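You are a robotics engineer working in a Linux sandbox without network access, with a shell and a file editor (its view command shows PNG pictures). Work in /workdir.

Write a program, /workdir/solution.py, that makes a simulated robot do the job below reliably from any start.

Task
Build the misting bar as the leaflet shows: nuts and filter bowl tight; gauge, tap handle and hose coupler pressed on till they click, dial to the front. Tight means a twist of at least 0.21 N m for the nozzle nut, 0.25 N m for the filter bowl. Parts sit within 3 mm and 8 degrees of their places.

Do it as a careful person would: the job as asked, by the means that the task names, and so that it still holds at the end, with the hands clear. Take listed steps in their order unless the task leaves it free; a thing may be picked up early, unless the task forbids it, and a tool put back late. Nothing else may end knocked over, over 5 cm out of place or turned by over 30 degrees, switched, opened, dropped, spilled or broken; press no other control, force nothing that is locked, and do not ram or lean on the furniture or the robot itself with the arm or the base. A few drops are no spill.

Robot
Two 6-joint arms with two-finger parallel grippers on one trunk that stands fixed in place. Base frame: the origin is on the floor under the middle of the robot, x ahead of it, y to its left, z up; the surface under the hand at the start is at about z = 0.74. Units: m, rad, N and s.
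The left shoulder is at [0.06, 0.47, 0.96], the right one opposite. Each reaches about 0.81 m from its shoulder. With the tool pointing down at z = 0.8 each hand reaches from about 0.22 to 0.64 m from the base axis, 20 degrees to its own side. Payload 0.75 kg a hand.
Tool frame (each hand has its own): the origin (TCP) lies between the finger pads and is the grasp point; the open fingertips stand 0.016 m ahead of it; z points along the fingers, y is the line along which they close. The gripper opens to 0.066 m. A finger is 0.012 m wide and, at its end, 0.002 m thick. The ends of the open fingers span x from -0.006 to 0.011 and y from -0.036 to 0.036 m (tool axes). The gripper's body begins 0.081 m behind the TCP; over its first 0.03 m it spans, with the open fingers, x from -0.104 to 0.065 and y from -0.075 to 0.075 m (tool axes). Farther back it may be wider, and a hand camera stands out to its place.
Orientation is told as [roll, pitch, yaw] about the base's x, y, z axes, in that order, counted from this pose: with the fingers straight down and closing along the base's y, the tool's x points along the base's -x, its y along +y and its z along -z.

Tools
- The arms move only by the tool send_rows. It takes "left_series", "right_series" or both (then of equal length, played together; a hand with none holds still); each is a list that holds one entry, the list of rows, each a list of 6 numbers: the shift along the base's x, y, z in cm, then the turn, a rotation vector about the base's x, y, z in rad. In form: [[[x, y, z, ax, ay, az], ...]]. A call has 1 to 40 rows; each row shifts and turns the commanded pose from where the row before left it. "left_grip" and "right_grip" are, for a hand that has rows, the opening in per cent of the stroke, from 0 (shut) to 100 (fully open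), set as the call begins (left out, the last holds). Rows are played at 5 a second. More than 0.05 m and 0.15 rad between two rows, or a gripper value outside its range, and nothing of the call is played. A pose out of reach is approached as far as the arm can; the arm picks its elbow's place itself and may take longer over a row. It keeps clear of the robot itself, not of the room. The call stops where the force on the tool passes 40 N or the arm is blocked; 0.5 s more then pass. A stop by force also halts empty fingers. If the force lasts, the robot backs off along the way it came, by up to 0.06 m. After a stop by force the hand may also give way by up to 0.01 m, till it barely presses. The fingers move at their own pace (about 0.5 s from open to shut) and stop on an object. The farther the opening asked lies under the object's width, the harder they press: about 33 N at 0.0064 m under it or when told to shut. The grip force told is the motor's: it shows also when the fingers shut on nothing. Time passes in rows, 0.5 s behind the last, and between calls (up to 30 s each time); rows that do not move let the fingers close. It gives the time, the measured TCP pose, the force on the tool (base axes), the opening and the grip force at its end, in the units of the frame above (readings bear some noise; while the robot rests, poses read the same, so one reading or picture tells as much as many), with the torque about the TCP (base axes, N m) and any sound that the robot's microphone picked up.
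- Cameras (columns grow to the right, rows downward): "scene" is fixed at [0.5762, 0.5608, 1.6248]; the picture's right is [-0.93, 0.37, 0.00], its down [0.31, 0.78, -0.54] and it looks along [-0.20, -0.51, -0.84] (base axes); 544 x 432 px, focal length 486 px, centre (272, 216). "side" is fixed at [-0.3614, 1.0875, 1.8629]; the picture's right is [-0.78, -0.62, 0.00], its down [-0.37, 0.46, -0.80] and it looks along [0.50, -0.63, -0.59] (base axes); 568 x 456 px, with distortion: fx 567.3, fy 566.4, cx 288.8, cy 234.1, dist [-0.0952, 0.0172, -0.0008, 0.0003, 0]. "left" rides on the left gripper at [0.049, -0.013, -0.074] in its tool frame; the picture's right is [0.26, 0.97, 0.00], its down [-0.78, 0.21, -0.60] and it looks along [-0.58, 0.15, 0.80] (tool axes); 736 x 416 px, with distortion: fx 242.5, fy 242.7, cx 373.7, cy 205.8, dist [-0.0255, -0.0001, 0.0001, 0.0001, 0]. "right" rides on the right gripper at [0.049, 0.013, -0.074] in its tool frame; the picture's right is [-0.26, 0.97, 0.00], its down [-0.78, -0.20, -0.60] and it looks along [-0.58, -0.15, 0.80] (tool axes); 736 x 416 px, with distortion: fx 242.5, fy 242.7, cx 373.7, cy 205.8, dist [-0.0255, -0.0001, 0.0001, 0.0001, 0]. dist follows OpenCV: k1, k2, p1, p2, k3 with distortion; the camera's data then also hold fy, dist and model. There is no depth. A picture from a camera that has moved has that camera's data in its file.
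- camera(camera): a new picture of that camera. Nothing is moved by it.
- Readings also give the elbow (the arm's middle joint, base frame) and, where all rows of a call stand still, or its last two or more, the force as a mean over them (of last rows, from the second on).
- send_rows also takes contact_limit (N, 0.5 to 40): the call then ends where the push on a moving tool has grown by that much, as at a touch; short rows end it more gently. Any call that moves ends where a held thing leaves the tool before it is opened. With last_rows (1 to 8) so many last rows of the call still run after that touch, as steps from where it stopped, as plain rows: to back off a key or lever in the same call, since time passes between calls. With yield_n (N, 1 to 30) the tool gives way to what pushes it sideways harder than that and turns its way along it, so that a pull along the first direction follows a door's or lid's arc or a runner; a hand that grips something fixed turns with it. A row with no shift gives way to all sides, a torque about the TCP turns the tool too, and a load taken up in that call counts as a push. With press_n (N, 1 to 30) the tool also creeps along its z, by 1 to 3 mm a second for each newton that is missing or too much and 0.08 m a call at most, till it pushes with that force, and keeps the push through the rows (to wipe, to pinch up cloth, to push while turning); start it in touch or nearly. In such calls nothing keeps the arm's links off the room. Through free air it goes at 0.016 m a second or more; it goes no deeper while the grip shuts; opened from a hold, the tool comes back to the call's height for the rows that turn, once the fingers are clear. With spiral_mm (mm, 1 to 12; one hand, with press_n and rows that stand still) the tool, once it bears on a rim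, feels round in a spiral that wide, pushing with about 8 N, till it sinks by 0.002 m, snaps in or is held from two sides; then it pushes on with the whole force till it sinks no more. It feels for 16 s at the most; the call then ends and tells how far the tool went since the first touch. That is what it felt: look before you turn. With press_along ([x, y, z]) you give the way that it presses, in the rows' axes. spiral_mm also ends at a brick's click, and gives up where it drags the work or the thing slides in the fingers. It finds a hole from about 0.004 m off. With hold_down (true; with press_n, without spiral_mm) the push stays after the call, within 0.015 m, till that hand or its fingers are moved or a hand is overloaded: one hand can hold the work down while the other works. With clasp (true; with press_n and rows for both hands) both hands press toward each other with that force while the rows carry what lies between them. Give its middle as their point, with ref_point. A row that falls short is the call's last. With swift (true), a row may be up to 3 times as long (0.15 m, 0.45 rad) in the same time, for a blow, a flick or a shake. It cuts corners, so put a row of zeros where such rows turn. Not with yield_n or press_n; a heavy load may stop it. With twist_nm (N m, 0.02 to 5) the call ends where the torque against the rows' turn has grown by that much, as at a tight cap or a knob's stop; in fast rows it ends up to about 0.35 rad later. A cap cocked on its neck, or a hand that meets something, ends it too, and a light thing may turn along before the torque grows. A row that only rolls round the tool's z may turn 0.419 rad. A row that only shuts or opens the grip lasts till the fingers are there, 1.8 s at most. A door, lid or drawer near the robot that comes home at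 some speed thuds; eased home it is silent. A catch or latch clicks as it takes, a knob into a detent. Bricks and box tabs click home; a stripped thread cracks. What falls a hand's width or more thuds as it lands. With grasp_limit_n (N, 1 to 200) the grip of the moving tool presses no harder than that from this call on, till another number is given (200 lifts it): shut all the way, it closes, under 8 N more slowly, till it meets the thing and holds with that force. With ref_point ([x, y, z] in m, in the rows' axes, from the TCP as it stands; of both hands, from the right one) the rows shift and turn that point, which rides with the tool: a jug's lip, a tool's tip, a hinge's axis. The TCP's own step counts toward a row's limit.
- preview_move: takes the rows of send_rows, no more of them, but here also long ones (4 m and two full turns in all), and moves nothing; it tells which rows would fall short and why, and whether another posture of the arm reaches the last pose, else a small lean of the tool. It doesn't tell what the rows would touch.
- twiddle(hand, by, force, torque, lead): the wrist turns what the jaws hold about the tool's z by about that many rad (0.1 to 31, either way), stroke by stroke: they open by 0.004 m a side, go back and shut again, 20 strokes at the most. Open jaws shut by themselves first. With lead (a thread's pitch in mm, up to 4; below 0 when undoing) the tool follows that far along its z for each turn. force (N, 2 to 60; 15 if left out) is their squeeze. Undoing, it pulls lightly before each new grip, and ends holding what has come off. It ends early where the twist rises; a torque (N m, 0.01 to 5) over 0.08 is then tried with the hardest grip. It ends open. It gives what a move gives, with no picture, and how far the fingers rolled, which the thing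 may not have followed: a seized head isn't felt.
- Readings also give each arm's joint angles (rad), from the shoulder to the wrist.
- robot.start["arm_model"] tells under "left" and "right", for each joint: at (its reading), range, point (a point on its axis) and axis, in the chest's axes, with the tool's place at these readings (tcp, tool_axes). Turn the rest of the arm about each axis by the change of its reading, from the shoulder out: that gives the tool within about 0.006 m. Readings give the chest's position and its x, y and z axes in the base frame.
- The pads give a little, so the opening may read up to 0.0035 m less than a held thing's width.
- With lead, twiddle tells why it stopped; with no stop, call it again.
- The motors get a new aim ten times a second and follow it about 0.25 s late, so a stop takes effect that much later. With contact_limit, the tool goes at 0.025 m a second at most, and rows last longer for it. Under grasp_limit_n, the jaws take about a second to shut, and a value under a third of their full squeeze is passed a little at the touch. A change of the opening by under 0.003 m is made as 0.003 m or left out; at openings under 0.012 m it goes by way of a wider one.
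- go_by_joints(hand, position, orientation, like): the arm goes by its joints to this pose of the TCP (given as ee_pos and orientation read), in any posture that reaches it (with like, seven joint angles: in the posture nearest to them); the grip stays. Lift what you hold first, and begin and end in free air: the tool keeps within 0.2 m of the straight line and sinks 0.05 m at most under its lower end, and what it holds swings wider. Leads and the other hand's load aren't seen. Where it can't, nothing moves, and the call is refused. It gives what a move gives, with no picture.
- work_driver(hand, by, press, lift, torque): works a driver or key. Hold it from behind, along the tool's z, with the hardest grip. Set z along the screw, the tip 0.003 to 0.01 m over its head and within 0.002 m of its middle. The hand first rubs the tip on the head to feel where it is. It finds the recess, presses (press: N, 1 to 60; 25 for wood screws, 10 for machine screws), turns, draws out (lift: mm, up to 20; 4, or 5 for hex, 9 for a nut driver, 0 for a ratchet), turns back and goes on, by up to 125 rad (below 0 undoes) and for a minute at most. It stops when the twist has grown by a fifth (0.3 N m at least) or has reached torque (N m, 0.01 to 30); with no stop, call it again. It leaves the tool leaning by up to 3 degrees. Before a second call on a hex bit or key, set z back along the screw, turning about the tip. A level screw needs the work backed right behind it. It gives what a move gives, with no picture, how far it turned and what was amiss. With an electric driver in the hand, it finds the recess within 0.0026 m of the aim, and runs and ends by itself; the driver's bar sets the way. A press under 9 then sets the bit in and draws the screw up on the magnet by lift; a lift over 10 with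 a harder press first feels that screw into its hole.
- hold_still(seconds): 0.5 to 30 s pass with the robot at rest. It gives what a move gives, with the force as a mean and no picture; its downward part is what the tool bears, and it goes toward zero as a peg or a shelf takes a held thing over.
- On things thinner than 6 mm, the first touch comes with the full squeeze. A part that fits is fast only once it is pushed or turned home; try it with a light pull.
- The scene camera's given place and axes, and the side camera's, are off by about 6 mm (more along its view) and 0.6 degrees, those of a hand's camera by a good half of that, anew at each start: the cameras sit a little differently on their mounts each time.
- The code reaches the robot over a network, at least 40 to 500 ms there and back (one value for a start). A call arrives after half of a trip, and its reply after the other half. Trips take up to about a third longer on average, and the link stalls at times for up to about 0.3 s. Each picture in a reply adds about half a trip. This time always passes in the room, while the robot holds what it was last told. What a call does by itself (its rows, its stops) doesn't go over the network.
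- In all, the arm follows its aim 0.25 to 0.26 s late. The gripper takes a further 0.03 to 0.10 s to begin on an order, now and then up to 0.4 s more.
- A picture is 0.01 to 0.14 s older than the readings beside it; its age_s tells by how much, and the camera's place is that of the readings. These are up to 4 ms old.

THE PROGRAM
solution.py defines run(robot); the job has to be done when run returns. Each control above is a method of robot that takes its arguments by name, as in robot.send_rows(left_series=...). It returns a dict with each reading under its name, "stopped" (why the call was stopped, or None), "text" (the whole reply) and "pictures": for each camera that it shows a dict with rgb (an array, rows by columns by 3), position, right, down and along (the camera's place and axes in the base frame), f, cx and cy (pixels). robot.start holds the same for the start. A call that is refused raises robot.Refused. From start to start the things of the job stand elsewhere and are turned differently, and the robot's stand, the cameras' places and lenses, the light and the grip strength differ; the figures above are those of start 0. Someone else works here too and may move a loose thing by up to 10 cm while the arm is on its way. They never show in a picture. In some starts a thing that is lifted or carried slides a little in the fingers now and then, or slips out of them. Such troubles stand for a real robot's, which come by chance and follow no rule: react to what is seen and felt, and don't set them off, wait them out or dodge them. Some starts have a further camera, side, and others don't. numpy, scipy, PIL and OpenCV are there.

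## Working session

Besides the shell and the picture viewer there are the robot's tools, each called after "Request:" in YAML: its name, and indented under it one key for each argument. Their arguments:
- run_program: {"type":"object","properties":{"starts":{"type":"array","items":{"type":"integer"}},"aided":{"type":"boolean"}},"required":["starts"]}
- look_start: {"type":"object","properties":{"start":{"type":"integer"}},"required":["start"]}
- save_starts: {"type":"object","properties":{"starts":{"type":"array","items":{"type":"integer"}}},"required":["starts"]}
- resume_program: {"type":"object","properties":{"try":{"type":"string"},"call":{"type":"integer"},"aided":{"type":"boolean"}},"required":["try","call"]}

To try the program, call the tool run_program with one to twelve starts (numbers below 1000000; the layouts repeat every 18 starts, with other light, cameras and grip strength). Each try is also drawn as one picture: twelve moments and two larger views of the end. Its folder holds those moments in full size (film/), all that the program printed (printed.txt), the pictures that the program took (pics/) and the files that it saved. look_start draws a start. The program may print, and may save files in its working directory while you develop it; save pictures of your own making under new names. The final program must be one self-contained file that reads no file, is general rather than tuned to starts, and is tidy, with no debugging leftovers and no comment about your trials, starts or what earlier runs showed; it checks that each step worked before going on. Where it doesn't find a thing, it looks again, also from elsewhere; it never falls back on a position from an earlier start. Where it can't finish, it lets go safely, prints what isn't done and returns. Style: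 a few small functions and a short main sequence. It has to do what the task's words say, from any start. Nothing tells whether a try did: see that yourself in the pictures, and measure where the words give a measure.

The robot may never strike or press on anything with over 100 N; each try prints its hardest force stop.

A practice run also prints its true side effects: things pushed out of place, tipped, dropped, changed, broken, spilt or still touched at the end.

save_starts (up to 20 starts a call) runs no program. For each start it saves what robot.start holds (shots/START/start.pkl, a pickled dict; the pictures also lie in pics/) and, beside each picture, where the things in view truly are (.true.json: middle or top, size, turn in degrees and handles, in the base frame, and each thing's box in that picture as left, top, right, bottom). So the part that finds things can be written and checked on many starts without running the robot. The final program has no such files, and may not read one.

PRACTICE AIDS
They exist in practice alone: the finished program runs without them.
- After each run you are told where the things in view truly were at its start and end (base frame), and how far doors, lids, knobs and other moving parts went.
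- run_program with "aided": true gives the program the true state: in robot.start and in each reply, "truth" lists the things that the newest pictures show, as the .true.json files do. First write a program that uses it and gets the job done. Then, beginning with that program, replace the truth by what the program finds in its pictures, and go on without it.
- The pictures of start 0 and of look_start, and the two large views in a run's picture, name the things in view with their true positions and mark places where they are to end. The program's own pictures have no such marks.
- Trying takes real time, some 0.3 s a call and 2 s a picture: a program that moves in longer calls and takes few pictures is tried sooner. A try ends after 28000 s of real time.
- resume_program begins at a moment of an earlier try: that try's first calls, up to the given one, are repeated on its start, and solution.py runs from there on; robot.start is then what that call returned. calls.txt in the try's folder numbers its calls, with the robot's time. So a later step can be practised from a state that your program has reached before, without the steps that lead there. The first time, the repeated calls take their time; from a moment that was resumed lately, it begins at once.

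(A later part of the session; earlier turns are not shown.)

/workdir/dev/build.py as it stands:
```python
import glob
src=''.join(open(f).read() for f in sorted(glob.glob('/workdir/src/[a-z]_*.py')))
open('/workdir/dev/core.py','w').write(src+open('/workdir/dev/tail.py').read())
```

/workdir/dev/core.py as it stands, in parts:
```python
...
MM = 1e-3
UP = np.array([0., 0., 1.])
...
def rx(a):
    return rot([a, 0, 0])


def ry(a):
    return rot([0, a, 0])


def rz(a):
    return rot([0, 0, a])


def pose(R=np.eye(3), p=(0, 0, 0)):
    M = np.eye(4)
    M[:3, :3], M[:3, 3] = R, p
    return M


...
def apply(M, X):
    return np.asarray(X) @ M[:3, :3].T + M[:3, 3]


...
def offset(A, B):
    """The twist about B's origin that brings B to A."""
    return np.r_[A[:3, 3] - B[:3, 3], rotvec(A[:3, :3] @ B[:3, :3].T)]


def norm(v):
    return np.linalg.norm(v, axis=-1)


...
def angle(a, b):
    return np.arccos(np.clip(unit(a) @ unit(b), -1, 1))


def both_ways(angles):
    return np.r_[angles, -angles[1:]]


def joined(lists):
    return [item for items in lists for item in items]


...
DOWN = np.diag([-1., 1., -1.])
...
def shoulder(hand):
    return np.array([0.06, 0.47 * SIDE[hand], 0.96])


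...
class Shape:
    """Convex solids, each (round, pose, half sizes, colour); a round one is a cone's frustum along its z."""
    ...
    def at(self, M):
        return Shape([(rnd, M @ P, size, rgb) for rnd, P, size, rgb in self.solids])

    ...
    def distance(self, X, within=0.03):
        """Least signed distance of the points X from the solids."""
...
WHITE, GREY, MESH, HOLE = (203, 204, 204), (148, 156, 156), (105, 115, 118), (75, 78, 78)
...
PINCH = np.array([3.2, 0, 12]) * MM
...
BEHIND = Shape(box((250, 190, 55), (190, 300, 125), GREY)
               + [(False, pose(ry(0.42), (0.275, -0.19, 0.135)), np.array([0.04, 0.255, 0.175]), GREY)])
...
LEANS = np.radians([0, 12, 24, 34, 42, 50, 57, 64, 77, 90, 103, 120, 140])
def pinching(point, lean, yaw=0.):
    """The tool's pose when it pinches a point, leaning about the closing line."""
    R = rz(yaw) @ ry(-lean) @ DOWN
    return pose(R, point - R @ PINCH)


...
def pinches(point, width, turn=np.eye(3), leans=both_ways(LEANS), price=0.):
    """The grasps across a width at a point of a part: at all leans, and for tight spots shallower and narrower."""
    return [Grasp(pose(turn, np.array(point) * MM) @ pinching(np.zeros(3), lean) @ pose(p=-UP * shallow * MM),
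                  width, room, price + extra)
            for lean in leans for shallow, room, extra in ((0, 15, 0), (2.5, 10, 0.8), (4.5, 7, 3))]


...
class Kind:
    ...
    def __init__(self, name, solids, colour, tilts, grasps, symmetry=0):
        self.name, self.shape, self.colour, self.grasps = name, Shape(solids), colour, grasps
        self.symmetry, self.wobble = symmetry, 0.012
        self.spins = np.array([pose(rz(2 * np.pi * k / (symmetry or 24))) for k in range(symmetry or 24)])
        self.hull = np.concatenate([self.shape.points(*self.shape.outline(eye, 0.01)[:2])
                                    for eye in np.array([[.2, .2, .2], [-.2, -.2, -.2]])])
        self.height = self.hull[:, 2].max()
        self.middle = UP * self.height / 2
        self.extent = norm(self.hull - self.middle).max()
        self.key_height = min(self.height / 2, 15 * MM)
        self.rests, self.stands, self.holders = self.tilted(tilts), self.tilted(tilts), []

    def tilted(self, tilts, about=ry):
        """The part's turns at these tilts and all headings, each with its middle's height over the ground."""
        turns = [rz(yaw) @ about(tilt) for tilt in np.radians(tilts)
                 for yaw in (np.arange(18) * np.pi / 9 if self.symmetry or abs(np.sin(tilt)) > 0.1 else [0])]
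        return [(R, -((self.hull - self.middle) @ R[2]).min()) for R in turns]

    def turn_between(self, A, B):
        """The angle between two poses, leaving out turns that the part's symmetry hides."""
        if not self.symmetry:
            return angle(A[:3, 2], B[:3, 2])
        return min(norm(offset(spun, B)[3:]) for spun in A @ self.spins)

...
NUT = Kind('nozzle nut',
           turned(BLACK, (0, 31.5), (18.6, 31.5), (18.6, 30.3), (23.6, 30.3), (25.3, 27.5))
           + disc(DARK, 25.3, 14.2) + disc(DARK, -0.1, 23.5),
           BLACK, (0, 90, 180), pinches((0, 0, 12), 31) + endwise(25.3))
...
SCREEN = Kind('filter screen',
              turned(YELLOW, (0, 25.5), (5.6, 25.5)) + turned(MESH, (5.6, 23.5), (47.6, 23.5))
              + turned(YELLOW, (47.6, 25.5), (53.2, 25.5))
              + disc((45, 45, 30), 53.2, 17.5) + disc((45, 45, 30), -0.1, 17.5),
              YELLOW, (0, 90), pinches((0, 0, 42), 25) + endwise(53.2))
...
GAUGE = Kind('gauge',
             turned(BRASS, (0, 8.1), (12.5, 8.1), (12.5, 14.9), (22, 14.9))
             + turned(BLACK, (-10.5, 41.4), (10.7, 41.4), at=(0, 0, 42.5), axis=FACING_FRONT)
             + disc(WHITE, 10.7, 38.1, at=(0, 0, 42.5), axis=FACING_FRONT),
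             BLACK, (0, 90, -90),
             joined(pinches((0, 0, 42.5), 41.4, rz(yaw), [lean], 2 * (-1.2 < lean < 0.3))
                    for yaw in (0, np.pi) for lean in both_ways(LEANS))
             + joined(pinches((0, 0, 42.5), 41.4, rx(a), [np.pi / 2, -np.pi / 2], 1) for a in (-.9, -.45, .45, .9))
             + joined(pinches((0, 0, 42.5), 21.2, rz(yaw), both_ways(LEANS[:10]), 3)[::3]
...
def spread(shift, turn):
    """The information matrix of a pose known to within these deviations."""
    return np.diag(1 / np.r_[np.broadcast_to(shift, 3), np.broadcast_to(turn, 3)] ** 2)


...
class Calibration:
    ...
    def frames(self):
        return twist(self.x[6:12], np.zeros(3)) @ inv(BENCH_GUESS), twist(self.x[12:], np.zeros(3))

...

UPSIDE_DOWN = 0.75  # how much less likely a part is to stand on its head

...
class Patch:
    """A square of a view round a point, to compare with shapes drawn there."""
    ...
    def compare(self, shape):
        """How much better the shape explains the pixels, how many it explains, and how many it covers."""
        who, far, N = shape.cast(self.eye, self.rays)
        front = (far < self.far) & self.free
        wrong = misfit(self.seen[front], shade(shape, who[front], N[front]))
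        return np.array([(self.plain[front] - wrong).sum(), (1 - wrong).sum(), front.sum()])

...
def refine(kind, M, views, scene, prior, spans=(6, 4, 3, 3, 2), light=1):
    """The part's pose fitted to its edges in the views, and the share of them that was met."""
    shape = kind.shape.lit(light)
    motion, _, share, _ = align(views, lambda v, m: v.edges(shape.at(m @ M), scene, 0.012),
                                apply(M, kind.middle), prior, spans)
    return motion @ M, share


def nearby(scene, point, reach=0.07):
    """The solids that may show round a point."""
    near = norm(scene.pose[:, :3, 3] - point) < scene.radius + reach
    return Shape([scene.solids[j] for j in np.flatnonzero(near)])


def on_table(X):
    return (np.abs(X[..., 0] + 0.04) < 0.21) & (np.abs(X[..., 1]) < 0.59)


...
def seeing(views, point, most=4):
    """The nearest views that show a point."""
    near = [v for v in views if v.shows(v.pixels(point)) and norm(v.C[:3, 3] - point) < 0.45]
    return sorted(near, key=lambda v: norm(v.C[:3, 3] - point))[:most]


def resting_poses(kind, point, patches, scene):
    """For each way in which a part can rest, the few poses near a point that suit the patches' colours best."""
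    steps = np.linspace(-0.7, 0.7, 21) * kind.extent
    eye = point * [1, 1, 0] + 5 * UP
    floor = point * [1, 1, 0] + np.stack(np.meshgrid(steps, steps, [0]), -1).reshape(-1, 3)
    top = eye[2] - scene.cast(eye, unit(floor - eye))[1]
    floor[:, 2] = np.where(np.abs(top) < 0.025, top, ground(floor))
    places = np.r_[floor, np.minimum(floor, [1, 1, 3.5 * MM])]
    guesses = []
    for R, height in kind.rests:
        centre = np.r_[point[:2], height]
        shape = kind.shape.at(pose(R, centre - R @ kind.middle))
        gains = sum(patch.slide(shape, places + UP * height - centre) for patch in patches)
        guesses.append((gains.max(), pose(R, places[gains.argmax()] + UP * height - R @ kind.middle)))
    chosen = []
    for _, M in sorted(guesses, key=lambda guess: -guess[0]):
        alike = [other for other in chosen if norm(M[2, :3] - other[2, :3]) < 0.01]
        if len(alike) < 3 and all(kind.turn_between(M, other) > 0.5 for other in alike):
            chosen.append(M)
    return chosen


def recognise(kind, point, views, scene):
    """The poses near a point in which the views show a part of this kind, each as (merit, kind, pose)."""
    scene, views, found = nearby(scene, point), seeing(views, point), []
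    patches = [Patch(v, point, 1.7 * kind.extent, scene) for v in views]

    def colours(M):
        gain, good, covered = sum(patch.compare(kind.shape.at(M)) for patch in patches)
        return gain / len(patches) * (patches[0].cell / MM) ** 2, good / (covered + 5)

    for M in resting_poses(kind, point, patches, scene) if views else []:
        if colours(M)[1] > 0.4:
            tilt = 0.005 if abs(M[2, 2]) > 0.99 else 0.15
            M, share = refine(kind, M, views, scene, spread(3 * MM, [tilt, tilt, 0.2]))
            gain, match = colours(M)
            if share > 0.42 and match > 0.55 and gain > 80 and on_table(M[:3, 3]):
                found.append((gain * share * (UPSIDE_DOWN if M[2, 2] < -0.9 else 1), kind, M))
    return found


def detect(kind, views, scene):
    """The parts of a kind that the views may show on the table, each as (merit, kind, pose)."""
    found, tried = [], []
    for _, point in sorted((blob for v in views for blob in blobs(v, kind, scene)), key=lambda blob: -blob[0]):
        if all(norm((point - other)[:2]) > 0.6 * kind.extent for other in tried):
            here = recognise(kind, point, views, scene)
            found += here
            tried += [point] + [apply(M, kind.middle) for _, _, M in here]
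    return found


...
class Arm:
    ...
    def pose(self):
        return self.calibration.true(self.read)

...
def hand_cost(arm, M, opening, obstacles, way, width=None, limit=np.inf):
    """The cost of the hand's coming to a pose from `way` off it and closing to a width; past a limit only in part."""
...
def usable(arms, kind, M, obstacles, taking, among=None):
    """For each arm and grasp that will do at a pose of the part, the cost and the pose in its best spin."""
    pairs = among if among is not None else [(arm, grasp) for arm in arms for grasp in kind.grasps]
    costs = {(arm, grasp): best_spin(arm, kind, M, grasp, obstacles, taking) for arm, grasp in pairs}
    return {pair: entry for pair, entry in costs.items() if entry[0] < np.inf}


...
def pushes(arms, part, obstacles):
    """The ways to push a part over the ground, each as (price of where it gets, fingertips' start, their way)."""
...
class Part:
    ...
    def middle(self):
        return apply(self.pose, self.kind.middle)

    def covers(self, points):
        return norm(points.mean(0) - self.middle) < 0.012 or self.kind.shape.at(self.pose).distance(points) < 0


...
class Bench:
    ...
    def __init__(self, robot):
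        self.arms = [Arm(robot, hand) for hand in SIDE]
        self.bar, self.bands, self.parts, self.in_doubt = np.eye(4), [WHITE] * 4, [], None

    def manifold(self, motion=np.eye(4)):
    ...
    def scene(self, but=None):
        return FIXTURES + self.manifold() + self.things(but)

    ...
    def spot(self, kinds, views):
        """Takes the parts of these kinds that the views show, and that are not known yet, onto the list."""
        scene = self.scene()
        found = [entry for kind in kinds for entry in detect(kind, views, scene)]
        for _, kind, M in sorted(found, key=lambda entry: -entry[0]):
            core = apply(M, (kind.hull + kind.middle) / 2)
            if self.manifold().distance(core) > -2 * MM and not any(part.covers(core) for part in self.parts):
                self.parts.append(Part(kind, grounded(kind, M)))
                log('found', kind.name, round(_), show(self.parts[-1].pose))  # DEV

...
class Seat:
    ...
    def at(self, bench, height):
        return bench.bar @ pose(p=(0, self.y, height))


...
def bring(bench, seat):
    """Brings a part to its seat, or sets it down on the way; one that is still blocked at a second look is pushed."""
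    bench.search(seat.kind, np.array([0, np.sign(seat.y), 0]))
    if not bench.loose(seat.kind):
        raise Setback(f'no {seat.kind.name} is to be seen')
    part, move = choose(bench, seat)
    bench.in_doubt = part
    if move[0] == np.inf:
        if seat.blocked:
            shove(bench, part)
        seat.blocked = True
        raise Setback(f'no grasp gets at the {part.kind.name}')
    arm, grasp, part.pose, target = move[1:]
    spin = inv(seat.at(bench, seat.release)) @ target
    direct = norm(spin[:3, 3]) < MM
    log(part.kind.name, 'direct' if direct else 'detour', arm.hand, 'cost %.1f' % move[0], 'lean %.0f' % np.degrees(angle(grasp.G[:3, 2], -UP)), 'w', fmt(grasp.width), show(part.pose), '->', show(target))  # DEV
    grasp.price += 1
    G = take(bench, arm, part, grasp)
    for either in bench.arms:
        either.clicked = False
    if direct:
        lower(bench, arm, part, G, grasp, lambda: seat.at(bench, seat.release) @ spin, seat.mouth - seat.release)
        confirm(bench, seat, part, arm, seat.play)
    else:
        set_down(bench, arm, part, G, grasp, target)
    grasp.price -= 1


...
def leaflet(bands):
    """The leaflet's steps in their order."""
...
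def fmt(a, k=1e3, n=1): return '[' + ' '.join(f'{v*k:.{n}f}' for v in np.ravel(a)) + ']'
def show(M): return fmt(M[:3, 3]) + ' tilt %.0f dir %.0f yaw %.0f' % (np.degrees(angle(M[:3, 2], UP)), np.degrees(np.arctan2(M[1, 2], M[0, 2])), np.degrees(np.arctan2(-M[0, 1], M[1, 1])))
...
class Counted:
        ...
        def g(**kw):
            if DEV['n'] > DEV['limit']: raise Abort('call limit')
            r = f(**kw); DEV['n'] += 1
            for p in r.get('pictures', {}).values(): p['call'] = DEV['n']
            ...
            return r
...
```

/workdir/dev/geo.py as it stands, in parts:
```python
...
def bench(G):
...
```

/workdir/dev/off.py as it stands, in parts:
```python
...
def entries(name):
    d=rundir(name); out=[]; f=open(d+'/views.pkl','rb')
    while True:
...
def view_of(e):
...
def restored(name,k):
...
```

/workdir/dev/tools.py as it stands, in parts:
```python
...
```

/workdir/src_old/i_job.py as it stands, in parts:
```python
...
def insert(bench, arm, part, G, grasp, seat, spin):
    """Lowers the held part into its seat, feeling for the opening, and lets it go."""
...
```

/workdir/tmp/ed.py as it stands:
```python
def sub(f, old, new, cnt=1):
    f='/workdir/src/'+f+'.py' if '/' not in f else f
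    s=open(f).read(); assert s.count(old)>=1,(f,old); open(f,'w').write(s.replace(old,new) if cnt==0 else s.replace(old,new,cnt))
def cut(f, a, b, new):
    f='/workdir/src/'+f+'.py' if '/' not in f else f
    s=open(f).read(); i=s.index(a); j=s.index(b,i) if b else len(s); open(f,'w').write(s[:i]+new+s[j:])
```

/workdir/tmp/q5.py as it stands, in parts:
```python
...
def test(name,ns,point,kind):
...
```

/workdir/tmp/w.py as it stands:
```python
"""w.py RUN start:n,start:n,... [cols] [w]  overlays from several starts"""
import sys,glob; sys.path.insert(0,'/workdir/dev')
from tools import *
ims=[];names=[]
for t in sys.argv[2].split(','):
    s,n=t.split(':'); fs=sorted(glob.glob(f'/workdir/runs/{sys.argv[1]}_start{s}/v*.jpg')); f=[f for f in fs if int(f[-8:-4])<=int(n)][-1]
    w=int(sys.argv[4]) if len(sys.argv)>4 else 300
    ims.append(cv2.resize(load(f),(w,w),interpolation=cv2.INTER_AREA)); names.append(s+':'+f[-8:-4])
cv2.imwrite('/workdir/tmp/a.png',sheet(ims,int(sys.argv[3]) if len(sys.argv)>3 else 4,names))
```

View /workdir/tmp/a.png

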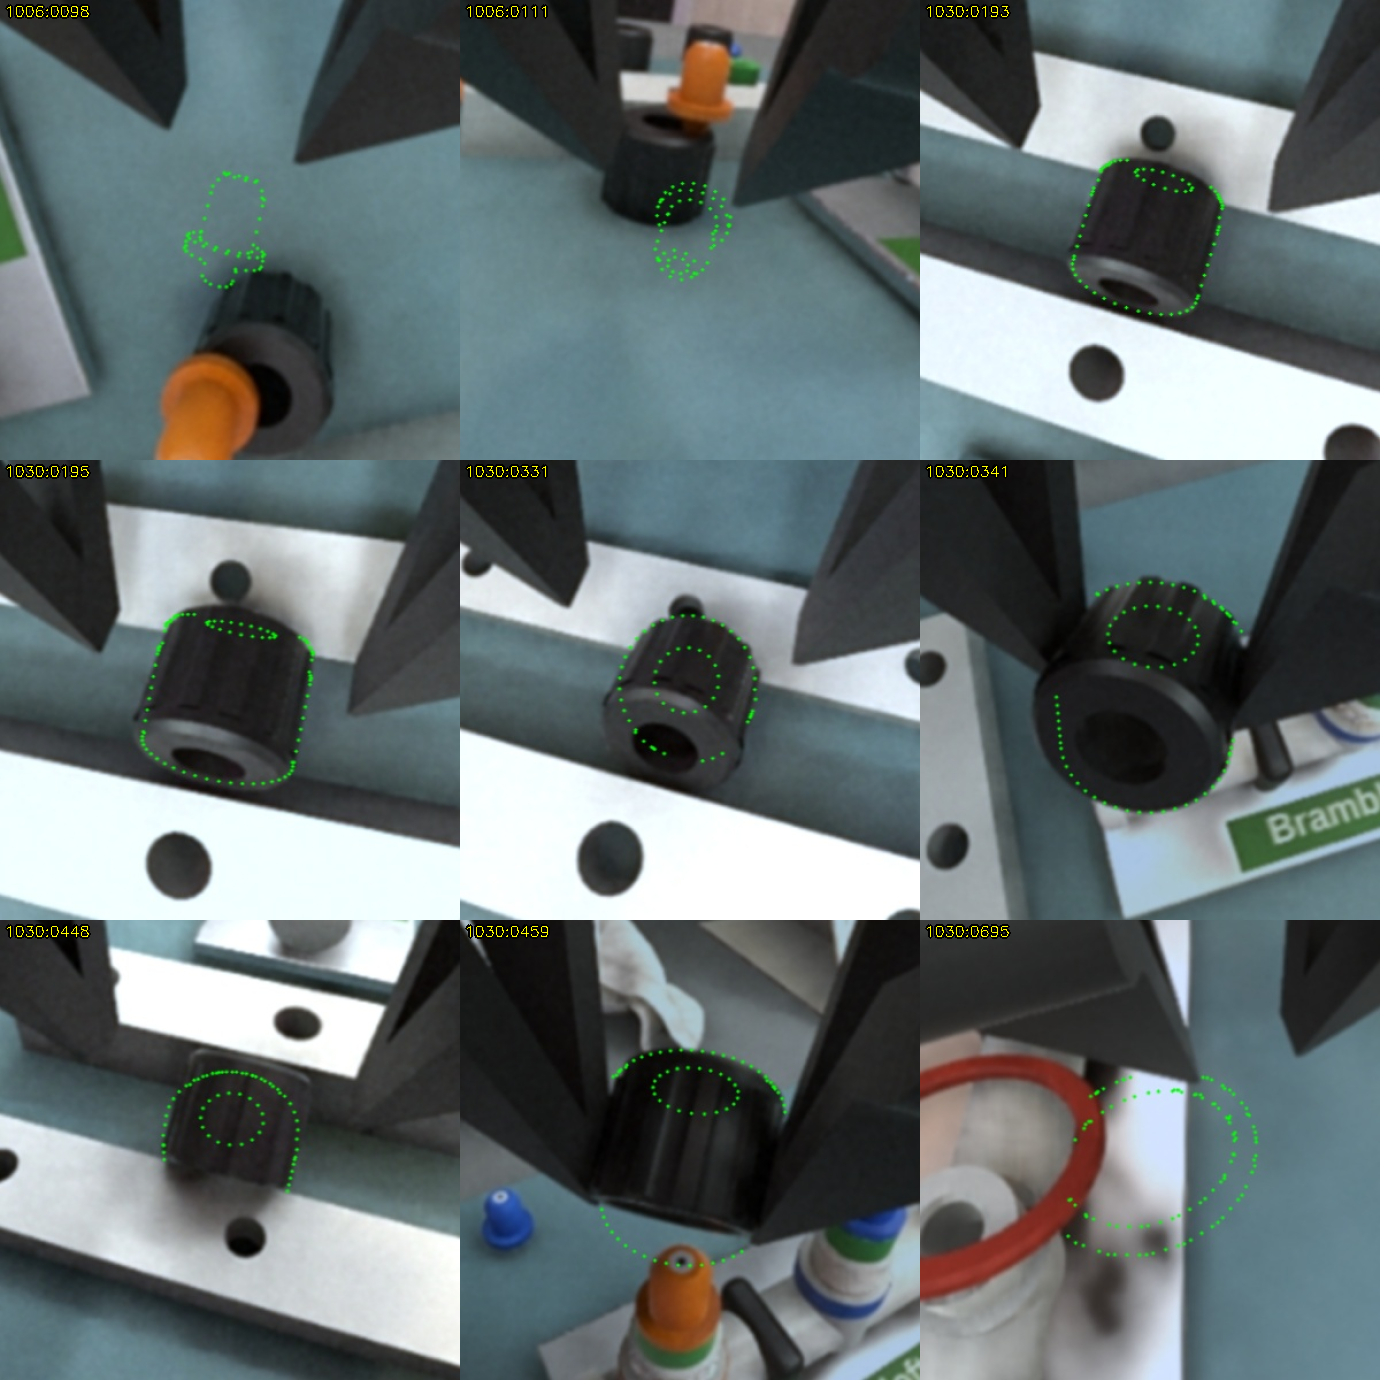

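```bash
cd /workdir; cat > tmp/q6.py <<'E'
import sys; sys.path.insert(0,'/workdir/tmp')
from q5 import *
NUT.rests+=NUT.tilted([30,60,120,150])
print([e['n'] for e in entries('036_1034') if 200<e['n']<225 or 320<e['n']<345])
for ns in (range(181,192),[193],[195],range(181,194),range(320,330),[331],[333],range(320,332),range(436,447),[448],range(436,449)):
    try: test('036_1030',ns,(0,316,12),NUT)
    except IndexError: pass
for ns in (range(200,211),[212],[214],range(200,213),range(320,329),[330]):
    try: test('036_1034',ns,(4,316,12),NUT)
    except IndexError: pass
E
python tmp/q6.py; python tmp/w.py 036 1034:212,1034:214,1034:223,1034:330,1034:341,1034:563 3 330
```

```text
[204, 206, 208, 210, 212, 214, 223, 322, 324, 326, 328, 330, 332, 340]
036_1030 [185, 187, 189, 191] 374 [-0.6 326.1 11.2] tilt 39 dir -94 yaw -87 t 0.9
036_1030 [193] 450 [-0.7 328.0 11.1] tilt 53 dir -92 yaw -94 | 350 [-0.8 325.4 9.5] tilt 40 dir -92 yaw -96 | 340 [-1.3 308.8 25.6] tilt 123 dir 88 yaw 86 | 261 [-2.9 309.4 14.9] tilt 85 dir 82 yaw 82 t 0.4
036_1030 [195] 336 [-1.4 309.0 25.8] tilt 123 dir 87 yaw 86 | 323 [-0.8 325.4 9.0] tilt 36 dir -91 yaw -96 | 319 [-2.6 308.1 12.8] tilt 68 dir 82 yaw 82 t 0.4
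036_1030 [185, 187, 189, 191, 193] 447 [-0.7 328.0 11.4] tilt 53 dir -92 yaw -93 | 390 [-0.8 326.2 11.0] tilt 42 dir -92 yaw -86 t 1.1
036_1030 [321, 323, 325, 327, 329] 288 [2.5 327.5 11.4] tilt 53 dir -97 yaw -98 | 272 [1.0 317.8 3.1] tilt 0 dir -86 yaw 0 | 204 [-2.8 322.7 7.3] tilt 29 dir -63 yaw -61 | 180 [2.6 322.6 29.9] tilt 154 dir -109 yaw -11 t 0.5
036_1030 [331] 559 [1.2 328.1 11.7] tilt 54 dir -92 yaw -93 | 341 [1.0 326.7 9.5] tilt 40 dir -91 yaw -96 | 241 [1.7 312.8 27.4] tilt 141 dir 95 yaw 98 t 0.3
036_1030 [333] 579 [1.2 328.2 11.6] tilt 54 dir -92 yaw -93 | 354 [0.6 326.7 10.6] tilt 40 dir -87 yaw -94 | 302 [-3.8 315.0 9.2] tilt 31 dir 38 yaw 27 t 0.4
036_1030 [321, 323, 325, 327, 329, 331] 417 [1.2 328.1 11.6] tilt 54 dir -92 yaw -93 | 268 [0.6 326.6 10.0] tilt 40 dir -87 yaw -83 t 0.8
036_1030 [436, 438, 440, 442, 444, 446] 330 [4.6 305.6 15.3] tilt 89 dir 94 yaw 94 | 268 [3.3 317.6 3.0] tilt 0 dir -117 yaw 0 | 257 [3.9 323.7 7.1] tilt 31 dir -93 yaw -85 t 0.8
036_1030 [448]  t 0.3
036_1030 [436, 438, 440, 442, 444, 446, 448] 269 [4.5 306.0 14.3] tilt 85 dir 94 yaw 94 | 250 [3.8 323.9 6.4] tilt 29 dir -93 yaw -84 | 247 [3.4 318.2 2.3] tilt 0 dir -162 yaw 0 t 1.1
036_1034 [204, 206, 208, 210] 533 [3.7 322.7 8.0] tilt 25 dir -89 yaw -83 | 528 [4.4 322.6 7.8] tilt 25 dir -96 yaw -128 t 0.8
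036_1034 [212] 721 [3.3 322.4 6.7] tilt 25 dir -90 yaw -97 | 383 [-0.0 309.0 11.6] tilt 55 dir 69 yaw 67 | 297 [2.9 315.4 2.4] tilt 0 dir -165 yaw 0 | 247 [3.5 313.1 29.6] tilt 155 dir 89 yaw 97 t 0.3
036_1034 [214] 646 [3.0 322.9 7.4] tilt 25 dir -88 yaw -96 | 356 [-1.4 309.5 11.7] tilt 57 dir 62 yaw 62 | 314 [2.2 311.8 26.3] tilt 148 dir 83 yaw 81 t 0.4
036_1034 [204, 206, 208, 210, 212] 569 [3.8 322.7 7.5] tilt 25 dir -92 yaw -127 | 565 [3.5 322.8 7.7] tilt 25 dir -90 yaw -84 | 272 [-0.3 308.4 10.9] tilt 57 dir 70 yaw 68 t 1.2
036_1034 [322, 324, 326, 328] 546 [3.0 324.0 8.3] tilt 28 dir -90 yaw -84 | 544 [3.3 323.9 8.2] tilt 28 dir -93 yaw -126 | 256 [2.7 313.2 29.1] tilt 152 dir 89 yaw 96 t 0.9
036_1034 [330] 596 [2.3 325.8 8.4] tilt 29 dir -91 yaw -97 | 454 [2.6 312.8 27.9] tilt 143 dir 93 yaw 97 | 333 [14.8 313.1 16.4] tilt 87 dir 166 yaw 166 | 328 [-6.6 314.8 14.3] tilt 67 dir 42 yaw 42 t 0.4
```

View /workdir/tmp/a.png

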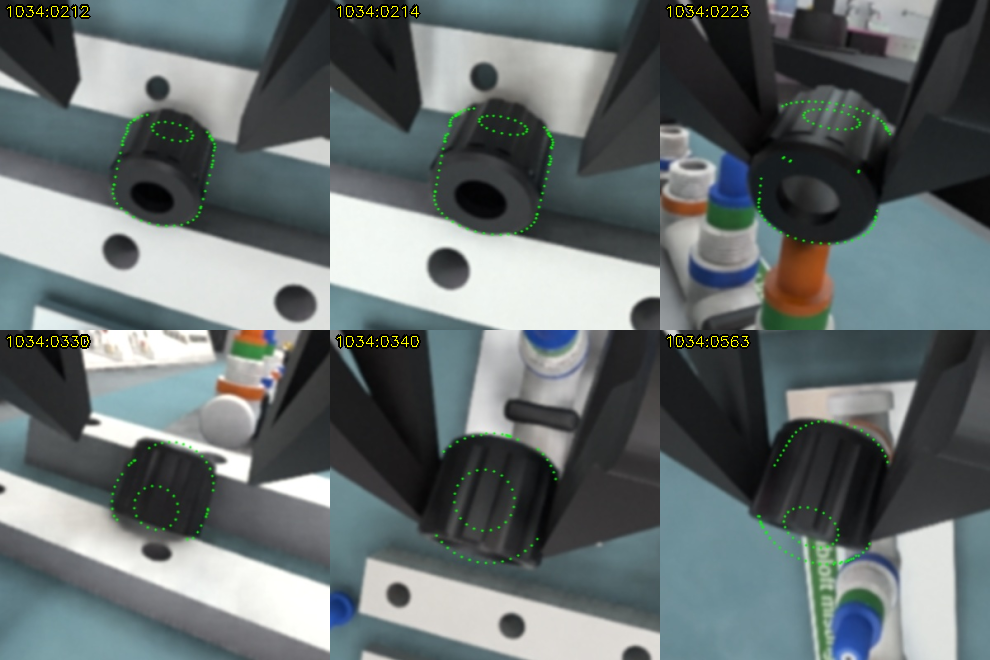

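```bash
cd /workdir; grep -n "gauge" runs/036_start1034/notes.txt | cut -c1-140 | head -20; cat > tmp/q7.py <<'E'
import sys; sys.path.insert(0,'/workdir/dev')
from off import *
b=restored('036_1030',12)
for p in b.parts:
    if not p.fitted and p.middle[1]>0: print(p.kind.name,show(p.pose))
part=min(b.parts,key=lambda p:norm(p.middle[:2]-[-0.088,0.255]))
obs=b.scene(part)+BEHIND
takes=usable(b.arms,part.kind,part.pose,obs,True)
print(len(takes),[(a.hand,round(np.degrees(angle(g.G[:3,2],-UP))),round(g.width*1e3),round(c[0],1)) for (a,g),c in takes.items()][:20])
for price,start,way in pushes(b.arms,part,obs): print(round(price,1),fmt(start),fmt(way))
E
python tmp/q7.py
```

```text
5:22 found gauge 656 [-30.3 -385.1 3.9] tilt 0 dir 170 yaw 0
337:1541 == STEP 15 gauge real 2235 cpu 353
338:1541 gauge direct right cost 1.0 lean 24 w [41.4] [-30.3 -385.1 3.9] tilt 0 dir 170 yaw 0 -> [-0.3 -104.3 44.0] tilt 0 dir -69 yaw 0
341:1561 found gauge 1205 [17.1 -401.9 27.7] tilt 91 dir 171 yaw -9
342:1561 gauge detour right cost 7.6 lean 64 w [41.4] [17.1 -401.9 27.7] tilt 91 dir 171 yaw -9 -> [-29.9 -385.2 3.7] tilt 0 dir 0 yaw -60
345:1582 gauge direct right cost 1.9 lean 34 w [41.4] [-29.9 -385.3 3.9] tilt 1 dir 170 yaw -59 -> [-0.7 -106.0 44.0] tilt 0 dir -71 yaw -0
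348:1599 found gauge 1005 [70.4 -81.1 12.5] tilt 92 dir -70 yaw 110
349:1599 SETBACK no grasp gets at the gauge
351:1606 found gauge 942 [72.5 -79.8 11.2] tilt 90 dir -73 yaw 107
352:1606 SETBACK the gauge cannot be reached
354:1613 found gauge 975 [72.1 -80.0 10.6] tilt 90 dir -73 yaw 107
355:1613 SETBACK the gauge cannot be reached
357:1620 found gauge 943 [71.2 -80.2 11.8] tilt 90 dir -73 yaw 107
358:1620 SETBACK the gauge cannot be reached
360:1627 found gauge 1031 [71.6 -79.9 11.8] tilt 90 dir -73 yaw 107
361:1627 SETBACK the gauge cannot be reached
363:1634 found gauge 1044 [71.4 -80.1 11.7] tilt 90 dir -73 yaw 107
364:1634 SETBACK the gauge cannot be reached
366:1641 found gauge 1028 [72.0 -79.8 11.5] tilt 90 dir -73 yaw 107
367:1641 SETBACK the gauge cannot be reached
nozzle nut [55.5 402.3 0.0] tilt 0 dir 177 yaw -0
nozzle nut [-172.4 241.8 0.0] tilt 0 dir -26 yaw 0
nozzle nut [-64.8 402.1 0.0] tilt 0 dir -150 yaw -0
tip strainer [-149.0 312.9 0.0] tilt 0 dir -61 yaw 0
tip strainer [-116.0 252.8 0.0] tilt 0 dir -14 yaw 0
blue nozzle [91.3 232.9 0.0] tilt 0 dir -167 yaw -0
orange nozzle [90.5 343.0 0.0] tilt 0 dir -125 yaw -0
nozzle nut [-87.6 254.6 25.4] tilt 180 dir 22 yaw -0
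0 []
20.4 [-110.4 254.6 9.0] [55.0 0.0 0.0]
20.4 [-116.4 254.6 9.0] [61.0 0.0 0.0]
-8.7 [-78.9 275.7 9.0] [-21.0 -50.8 0.0]
-8.7 [-76.6 281.2 9.0] [-23.3 -56.4 0.0]
-8.7 [-87.6 277.4 9.0] [-0.0 -55.0 0.0]
-8.7 [-87.6 283.4 9.0] [-0.0 -61.0 0.0]
-8.6 [-96.3 275.6 9.0] [21.0 -50.8 0.0]
-8.6 [-98.6 281.2 9.0] [23.3 -56.4 0.0]
-7.7 [-103.7 270.7 9.0] [36.1 -36.1 0.0]
-7.7 [-108.0 275.0 9.0] [40.3 -40.3 0.0]
-4.9 [-108.6 263.3 9.0] [36.0 -14.9 0.0]
-4.9 [-114.2 265.6 9.0] [41.6 -17.2 0.0]
```

```bash
cd /workdir; sed -n 345,348p runs/036_start1034/notes.txt | cut -c1-150; cat > tmp/q7.py <<'E'
import sys; sys.path.insert(0,'/workdir/dev')
from off import *
b=restored('036_1034',16)
part=[p for p in b.parts if p.kind is GAUGE][0]; print(show(part.pose), fmt(part.middle), part.pose[:3,0].round(2))
print([fmt(apply(a.calibration.frames()[0],shoulder(a.hand))) for a in b.arms])
for name,obs in (('behind',b.scene(part)+BEHIND),('free',b.scene(part))):
  takes=usable(b.arms,part.kind,part.pose,obs,True)
  print(name,len(takes),[(a.hand,round(np.degrees(angle(g.G[:3,2],-UP))),round(g.width*1e3),round(c[0],1)) for (a,g),c in takes.items()][:20])
obs=b.scene(part)+BEHIND
for price,start,way in pushes(b.arms,part,obs):
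    best=[]
    for arm, lean, yaw in product(b.arms, both_ways(LEANS[:8]), np.arange(12) * np.pi / 6):
        P=pinching(start,lean,yaw); c=hand_cost(arm,P,0,obs+part.kind.shape.at(part.pose),0.03*UP)+hand_cost(arm,P,0,obs,way)
        best.append((round(c,1),arm.hand,round(np.degrees(lean)),round(np.degrees(yaw))))
    print(round(price,1),fmt(start),fmt(way),min(best))
E
python tmp/q7.py; grep -n "^15[89][0-9] " runs/036_start1034/trace.txt | cut -c1-170 | tail -12
```

```text
1582 gauge direct right cost 1.9 lean 34 w [41.4] [-29.9 -385.3 3.9] tilt 1 dir 170 yaw -59 -> [-0.7 -106.0 44.0] tilt 0 dir -71 yaw -0
1592 SETBACK the right arm was stopped: stopped in row 14 (right hand): the held thing left the tool; the commanded pose is now the measured one
1599    sighted 0.00 0.0 [0.0 0.0 2.6 -1.3 5.4 -124.6] z [46.6]
1599 found gauge 1005 [70.4 -81.1 12.5] tilt 92 dir -70 yaw 110
[72.0 -79.9 11.7] tilt 90 dir -73 yaw 107 [81.0 -110.2 11.7] [-0.05 -0.01  1.  ]
['[-434.7 402.2 212.3]', '[-440.3 -539.9 212.0]']
behind 0 []
free 0 []
20.4 [55.9 -110.2 9.0] [55.0 0.0 0.0] (np.float64(inf), 'left', -64, 0)
20.4 [49.9 -110.2 9.0] [61.0 0.0 0.0] (np.float64(inf), 'left', -64, 0)
20.4 [53.9 -121.4 9.0] [50.8 21.0 0.0] (np.float64(inf), 'left', -64, 0)
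20.4 [48.4 -123.7 9.0] [56.4 23.3 0.0] (np.float64(inf), 'left', -64, 0)
20.4 [57.4 -133.8 9.0] [38.9 38.9 0.0] (np.float64(inf), 'left', -64, 0)
20.4 [53.2 -138.0 9.0] [43.1 43.1 0.0] (np.float64(inf), 'left', -64, 0)
20.4 [67.0 -143.8 9.0] [21.0 50.8 0.0] (np.float64(inf), 'left', -64, 0)
20.4 [64.7 -149.4 9.0] [23.3 56.4 0.0] (np.float64(inf), 'left', -64, 0)
20.4 [81.0 -148.5 9.0] [0.0 55.0 0.0] (np.float64(inf), 'left', -64, 0)
20.4 [81.0 -154.5 9.0] [0.0 61.0 0.0] (np.float64(inf), 'left', -64, 0)
20.4 [95.7 -145.9 9.0] [-21.0 50.8 0.0] (np.float64(inf), 'left', -64, 0)
20.4 [98.0 -151.4 9.0] [-23.3 56.4 0.0] (np.float64(inf), 'left', -64, 0)
22.8 [107.5 -136.7 9.0] [-30.4 30.4 0.0] (np.float64(inf), 'left', -64, 0)
22.8 [111.8 -141.0 9.0] [-34.6 34.6 0.0] (np.float64(inf), 'left', -64, 0)
25.2 [113.3 -123.6 9.0] [-28.6 11.9 0.0] (np.float64(inf), 'left', -64, 0)
25.2 [118.8 -125.9 9.0] [-34.2 14.2 0.0] (np.float64(inf), 'left', -64, 0)
25.2 [112.3 -110.2 9.0] [-31.0 0.0 0.0] (np.float64(inf), 'left', -64, 0)
25.2 [118.3 -110.2 9.0] [-37.0 0.0 0.0] (np.float64(inf), 'left', -64, 0)
25.2 [106.0 -99.8 9.0] [-28.6 -11.9 0.0] (np.float64(inf), 'left', -64, 0)
25.2 [111.5 -97.5 9.0] [-34.2 -14.2 0.0] (np.float64(inf), 'left', -64, 0)
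23.6 [98.9 -92.2 9.0] [-27.6 -27.6 0.0] (np.float64(inf), 'left', -64, 0)
23.6 [103.2 -88.0 9.0] [-31.8 -31.8 0.0] (np.float64(inf), 'left', -64, 0)
-4.0 [94.0 -78.8 9.0] [-21.0 -50.8 0.0] (np.float64(inf), 'left', -64, 0)
-4.0 [96.3 -73.3 9.0] [-23.3 -56.4 0.0] (np.float64(inf), 'left', -64, 0)
20.4 [81.0 -71.8 9.0] [-0.0 -55.0 0.0] (np.float64(inf), 'left', -64, 0)
20.4 [81.0 -65.8 9.0] [-0.0 -61.0 0.0] (np.float64(inf), 'left', -64, 0)
20.4 [66.1 -74.3 9.0] [21.0 -50.8 0.0] (np.float64(inf), 'left', -64, 0)
20.4 [63.8 -68.8 9.0] [23.3 -56.4 0.0] (np.float64(inf), 'left', -64, 0)
20.4 [55.1 -84.3 9.0] [38.9 -38.9 0.0] (np.float64(inf), 'left', -64, 0)
20.4 [50.9 -80.1 9.0] [43.1 -43.1 0.0] (np.float64(inf), 'left', -64, 0)
20.4 [53.4 -98.8 9.0] [50.8 -21.0 0.0] (np.float64(inf), 'left', -64, 0)
20.4 [47.8 -96.5 9.0] [56.4 -23.3 0.0] (np.float64(inf), 'left', -64, 0)
4472:1593 r 3  e [-0.0 0.1 0.0] [0 -0 -0] z 148.0 w 0.0 F [0.5 0.9 0.0] T [-0.01 0.02 -0.04] 
4473:1594 r 2  e [0.0 0.1 0.1] [-0 -0 -0] z 147.9 w 0.0 F [0.2 0.7 0.2] T [-0.07 -0.03 -0.01] 
4474:1595 r 5  e [-0.0 0.5 2.1] [6 -2 -2] z 190.8 w 0.0 F [-0.7 -0.5 -1.7] T [0.04 -0.07 0.05] 
4475:1596 r 13  e [-0.3 0.4 -0.9] [1 5 4] z 176.1 w 65.9 F [3.3 3.3 1.3] T [-0.10 0.07 0.00] 
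4476:1597    look bar 0.73 275 [-0.8 -0.2] [0.5] cam 0.80
4477:1598 r 16  e [0.0 0.2 -1.1] [-5 2 -4] z 176.4 w 65.9 F [-2.4 -2.6 -1.3] T [-0.01 -0.05 0.00] 
4478:1599    look bar 0.70 282 [-0.9 0.3] [-1.1] cam 0.82
4479:1599    fit gauge share 0.14 gain -0.54 good 0.34 [0.0 0.0 2.6] [-1 5 -125]
4480:1599    fit gauge share 0.10 gain -0.57 good 0.32 [-0.3 0.0 0.3] [-3 11 -39]
4481:1599 ##    sighted 0.00 0.0 [0.0 0.0 2.6 -1.3 5.4 -124.6] z [46.6]
4482:1599 ## found gauge 1005 [70.4 -81.1 12.5] tilt 92 dir -70 yaw 110
4483:1599 ## SETBACK no grasp gets at the gauge
```

```bash
cd /workdir; cat > tmp/q7.py <<'E'
import sys; sys.path.insert(0,'/workdir/dev')
from off import *
b=restored('036_1034',16)
part=[p for p in b.parts if p.kind is GAUGE][0]
GAUGE.grasps+=joined(pinches((0, 0, 42.5), 41.4, rx(a), [s*np.pi / 2+d for s in (-1,1) for d in (-.6,-.4,-.2,.2,.4,.6)], 1) for a in (-.9, -.45, .45, .9))
for name,obs in (('behind',b.scene(part)+BEHIND),('free',b.scene(part))):
  takes=usable(b.arms,part.kind,part.pose,obs,True)
  print(name,len(takes),[(a.hand,round(np.degrees(angle((part.pose@g.G)[:3,2],-UP))),round(g.width*1e3),round(c[0],1)) for (a,g),c in takes.items()][:20])
obs=b.scene(part)+BEHIND; arm=b.arms[1]
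for price,start,way in list(pushes(b.arms,part,obs))[::2]:
    best=[]
    d=start-apply(arm.calibration.frames()[0],shoulder('right')); h=np.arctan2(d[1],d[0])
    for lean, yaw in product(LEANS[:5], np.arange(12) * np.pi / 6):
        R=rz(h)@ry(-lean)@rz(yaw)@DOWN; P=pose(R,start-R@PINCH); c=hand_cost(arm,P,0,obs+part.kind.shape.at(part.pose),0.03*UP)+hand_cost(arm,P,0,obs,way)
        best.append((round(c,1),arm.hand,round(np.degrees(lean)),round(np.degrees(yaw))))
    print(round(price,1),fmt(start),fmt(way),min(best))
E
python tmp/q7.py
```

```text
behind 0 []
free 0 []
20.4 [55.9 -110.2 9.0] [55.0 0.0 0.0] (np.float64(inf), 'right', 0, 0)
20.4 [53.9 -121.4 9.0] [50.8 21.0 0.0] (np.float64(inf), 'right', 0, 0)
20.4 [57.4 -133.8 9.0] [38.9 38.9 0.0] (np.float64(inf), 'right', 0, 0)
20.4 [67.0 -143.8 9.0] [21.0 50.8 0.0] (np.float64(inf), 'right', 0, 0)
20.4 [81.0 -148.5 9.0] [0.0 55.0 0.0] (np.float64(inf), 'right', 0, 0)
20.4 [95.7 -145.9 9.0] [-21.0 50.8 0.0] (np.float64(inf), 'right', 0, 0)
22.8 [107.5 -136.7 9.0] [-30.4 30.4 0.0] (np.float64(inf), 'right', 0, 0)
25.2 [113.3 -123.6 9.0] [-28.6 11.9 0.0] (np.float64(inf), 'right', 0, 0)
-1.6 [112.3 -110.2 9.0] [-31.0 0.0 0.0] (np.float64(inf), 'right', 0, 0)
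25.2 [106.0 -99.8 9.0] [-28.6 -11.9 0.0] (np.float64(inf), 'right', 0, 0)
-1.8 [98.9 -92.2 9.0] [-27.6 -27.6 0.0] (np.float64(inf), 'right', 0, 0)
-7.1 [94.0 -78.8 9.0] [-21.0 -50.8 0.0] (np.float64(inf), 'right', 0, 0)
-7.8 [81.0 -71.8 9.0] [-0.0 -55.0 0.0] (np.float64(inf), 'right', 0, 0)
-7.3 [66.1 -74.3 9.0] [21.0 -50.8 0.0] (np.float64(inf), 'right', 0, 0)
-5.7 [55.1 -84.3 9.0] [38.9 -38.9 0.0] (np.float64(inf), 'right', 0, 0)
-7.4 [53.4 -98.8 9.0] [50.8 -21.0 0.0] (np.float64(inf), 'right', 0, 0)
```

```bash
cd /workdir/tmp; python - <<'E'
from ed import *
# leaning poses
sub('b_parts','''        self.rests, self.stands, self.holders = self.tilted(tilts), self.tilted(tilts), []
''','''        self.rests, self.stands, self.holders = self.tilted(tilts), self.tilted(tilts), []
        self.propped = joined(self.tilted([tilt], about) for tilt in range(-150, 180, 30) for about in (ry, rx)
                              if symmetry or (about is ry and tilt > 0 and np.abs(np.array(tilts) - tilt).min() > 15))
''')
sub('b_parts','''joined(pinches((0, 0, 42.5), 41.4, rx(a), [np.pi / 2, -np.pi / 2], 1) for a in (-.9, -.45, .45, .9))''',
 '''joined(pinches((0, 0, 42.5), 41.4, rx(a), np.radians([-115, -90, -65, 65, 90, 115]), 1)
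                      for a in (-.9, -.45, .45, .9))''')
sub('e_find','''UPSIDE_DOWN = 0.75  # how much less likely a part is to stand on its head''','''UNLIKELY = 0.8  # the weight of a pose in which a part stands on its head, leans on something or has failed before''')
sub('e_find','''def resting_poses(kind, point, patches, scene):
    """For each way in which a part can rest, the few poses near a point that suit the patches' colours best."""''','''def resting_poses(kind, rests, point, patches, scene):
    """For each of these ways of resting, the few poses near a point that suit the patches' colours best."""''')
sub('e_find','np.abs(top) < 0.025','np.abs(top) < 0.03')
sub('e_find','for R, height in kind.rests:','for R, height in rests:')
cut('e_find','def recognise(','def detect(','''def recognise(kind, point, views, scene):
    """The poses near a point in which the views show a part of this kind, each as (merit, kind, pose)."""
    def colours(M):
        gain, good, covered = sum(patch.compare(kind.shape.at(M)) for patch in patches)
        return gain / len(patches) * (patches[0].cell / MM) ** 2, good / (covered + 5)

    props, scene, views, found = Shape(scene.solids[2:]), nearby(scene, point), seeing(views, point), []
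    patches = [Patch(v, point, 1.7 * kind.extent, scene) for v in views]
    guesses = [(1, M) for M in resting_poses(kind, kind.rests, point, patches, scene)] if views else []
    if views and props.distance(point[None], 0.1) < kind.extent + 5 * MM:
        guesses += [(UNLIKELY, M) for M in resting_poses(kind, kind.propped, point, patches, scene)[:8]]
    for weight, M in guesses:
        if colours(M)[1] > 0.4:
            tilt = 0.005 if abs(M[2, 2]) > 0.99 else 0.15
            M, share = refine(kind, M, views, scene, spread(3 * MM, [tilt, tilt, 0.2]))
            gain, match = colours(M)
            supported = weight == 1 or abs(props.distance(apply(M, kind.hull))) < 3 * MM
            if share > 0.42 and match > 0.55 and gain > 80 and supported and on_table(M[:3, 3]):
                found.append((gain * share * weight * (UNLIKELY if M[2, 2] < -0.9 else 1), kind, M))
    return found


''')
E
cat q2.py
```

```text
import sys; sys.path.insert(0,'/workdir/dev')
from off import *
for name in sys.argv[1:]:
    E=[e for e in entries(name) if e['what']=='survey']; views=[view_of(e) for e in E]
    b=restored(name,0); known=b.parts; b.parts=[]; out=[]
    for p in known:
        if p.kind in (NUT,BOWL) or 'nozzle' in p.kind.name:
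            r=recognise(p.kind,p.middle,views,b.scene())
            up=max([m for m,k,M in r if M[2,2]<-0.9],default=0); other=max([m for m,k,M in r if M[2,2]>=-0.9],default=0)
            out.append('%s %.2f'%(p.kind.name[-3:],up/max(other,1)))
    print(name,' | '.join(out),flush=True)
```

```bash
cd /workdir/tmp; python - <<'E'
from ed import *
sub('e_find','UNLIKELY = 0.8 ','UNLIKELY = 0.75 ')
sub('e_find','in which a part stands on its head, leans on something or has failed before','that is upside down, leans on something or has been tried before')
sub('h_bench','''        self.bar, self.bands, self.parts, self.in_doubt = np.eye(4), [WHITE] * 4, [], None
''','''        self.bar, self.bands, self.parts, self.tried, self.in_doubt = np.eye(4), [WHITE] * 4, [], [], None
''')
sub('h_bench','''        scene = self.scene()
        found = [entry for kind in kinds for entry in detect(kind, views, scene)]
''','''        scene = self.scene()
        found = [(merit * UNLIKELY ** sum(old.is_at(kind, M) for old in self.tried), kind, M)
                 for wanted in kinds for merit, kind, M in detect(wanted, views, scene)]
''')
sub('h_bench','''    def covers(self, points):''','''    def is_at(self, kind, M):
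        return kind is self.kind and norm(offset(M, self.pose)[:3]) < 0.01 and kind.turn_between(M, self.pose) < 0.3

    def covers(self, points):''')
sub('i_job','''    grasp.price += 1
    G = take''','''    grasp.price += 1
    bench.tried.append(Part(kind, part.pose))
    G = take''')
sub('/workdir/dev/off.py','b.parts=[]\n','b.parts=[]; b.tried=[]\n')
E
cat > q8.py <<'E'
import sys; sys.path.insert(0,'/workdir/dev')
from off import *
for name in sys.argv[1:]:
    E=[e for e in entries(name) if e['what']=='survey']; views=[view_of(e) for e in E]
    b=restored(name,0); known=b.parts; b.parts=[]; t=time.time()
    needed=Counter(s.kind for s in leaflet(b.bands))
    for _ in range(2): b.spot(needed,views)
    out=[]
    for p in b.parts:
        m=[k for k in known if k.kind is p.kind and norm(k.middle-p.middle)<0.003 and min(p.kind.turn_between(k.pose,p.pose),9 if p.kind is not SCREEN else np.pi-p.kind.turn_between(k.pose,p.pose))<0.12]
        if not m: out.append('NEW %s %s  vs %s'%(p.kind.name,show(p.pose),[show(k.pose) for k in known if norm(k.middle-p.middle)<0.02]))
    print(name,len(known),len(b.parts),'t %.0f'%(time.time()-t),*out,sep='\n   ' if out else ' ',flush=True)
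E
ls ../runs | grep -e ^031 -e ^030 | sed 's/_start/_/' | tr '\n' ' '; export OMP_NUM_THREADS=1; (python q8.py $(ls ../runs | grep -e ^031 | sed 's/_start/_/') > q8a.txt 2>&1 &); sleep 3; timeout 560 python q8.py $(ls ../runs | grep -e ^030 | sed 's/_start/_/') > q8b.txt 2>&1; cat q8a.txt q8b.txt
```

```text
030_54 030_56 030_57 030_58 030_59 030_60 030_62 030_64 030_66 030_67 030_69 030_70 031_73 031_74 031_75 031_77 031_79 031_81 031_83 031_84 031_86 031_87 031_88 031_89 031_73 18 18 t 226
031_74 18 18 t 178
030_54 18 18 t 216
030_56 18 18 t 195
```

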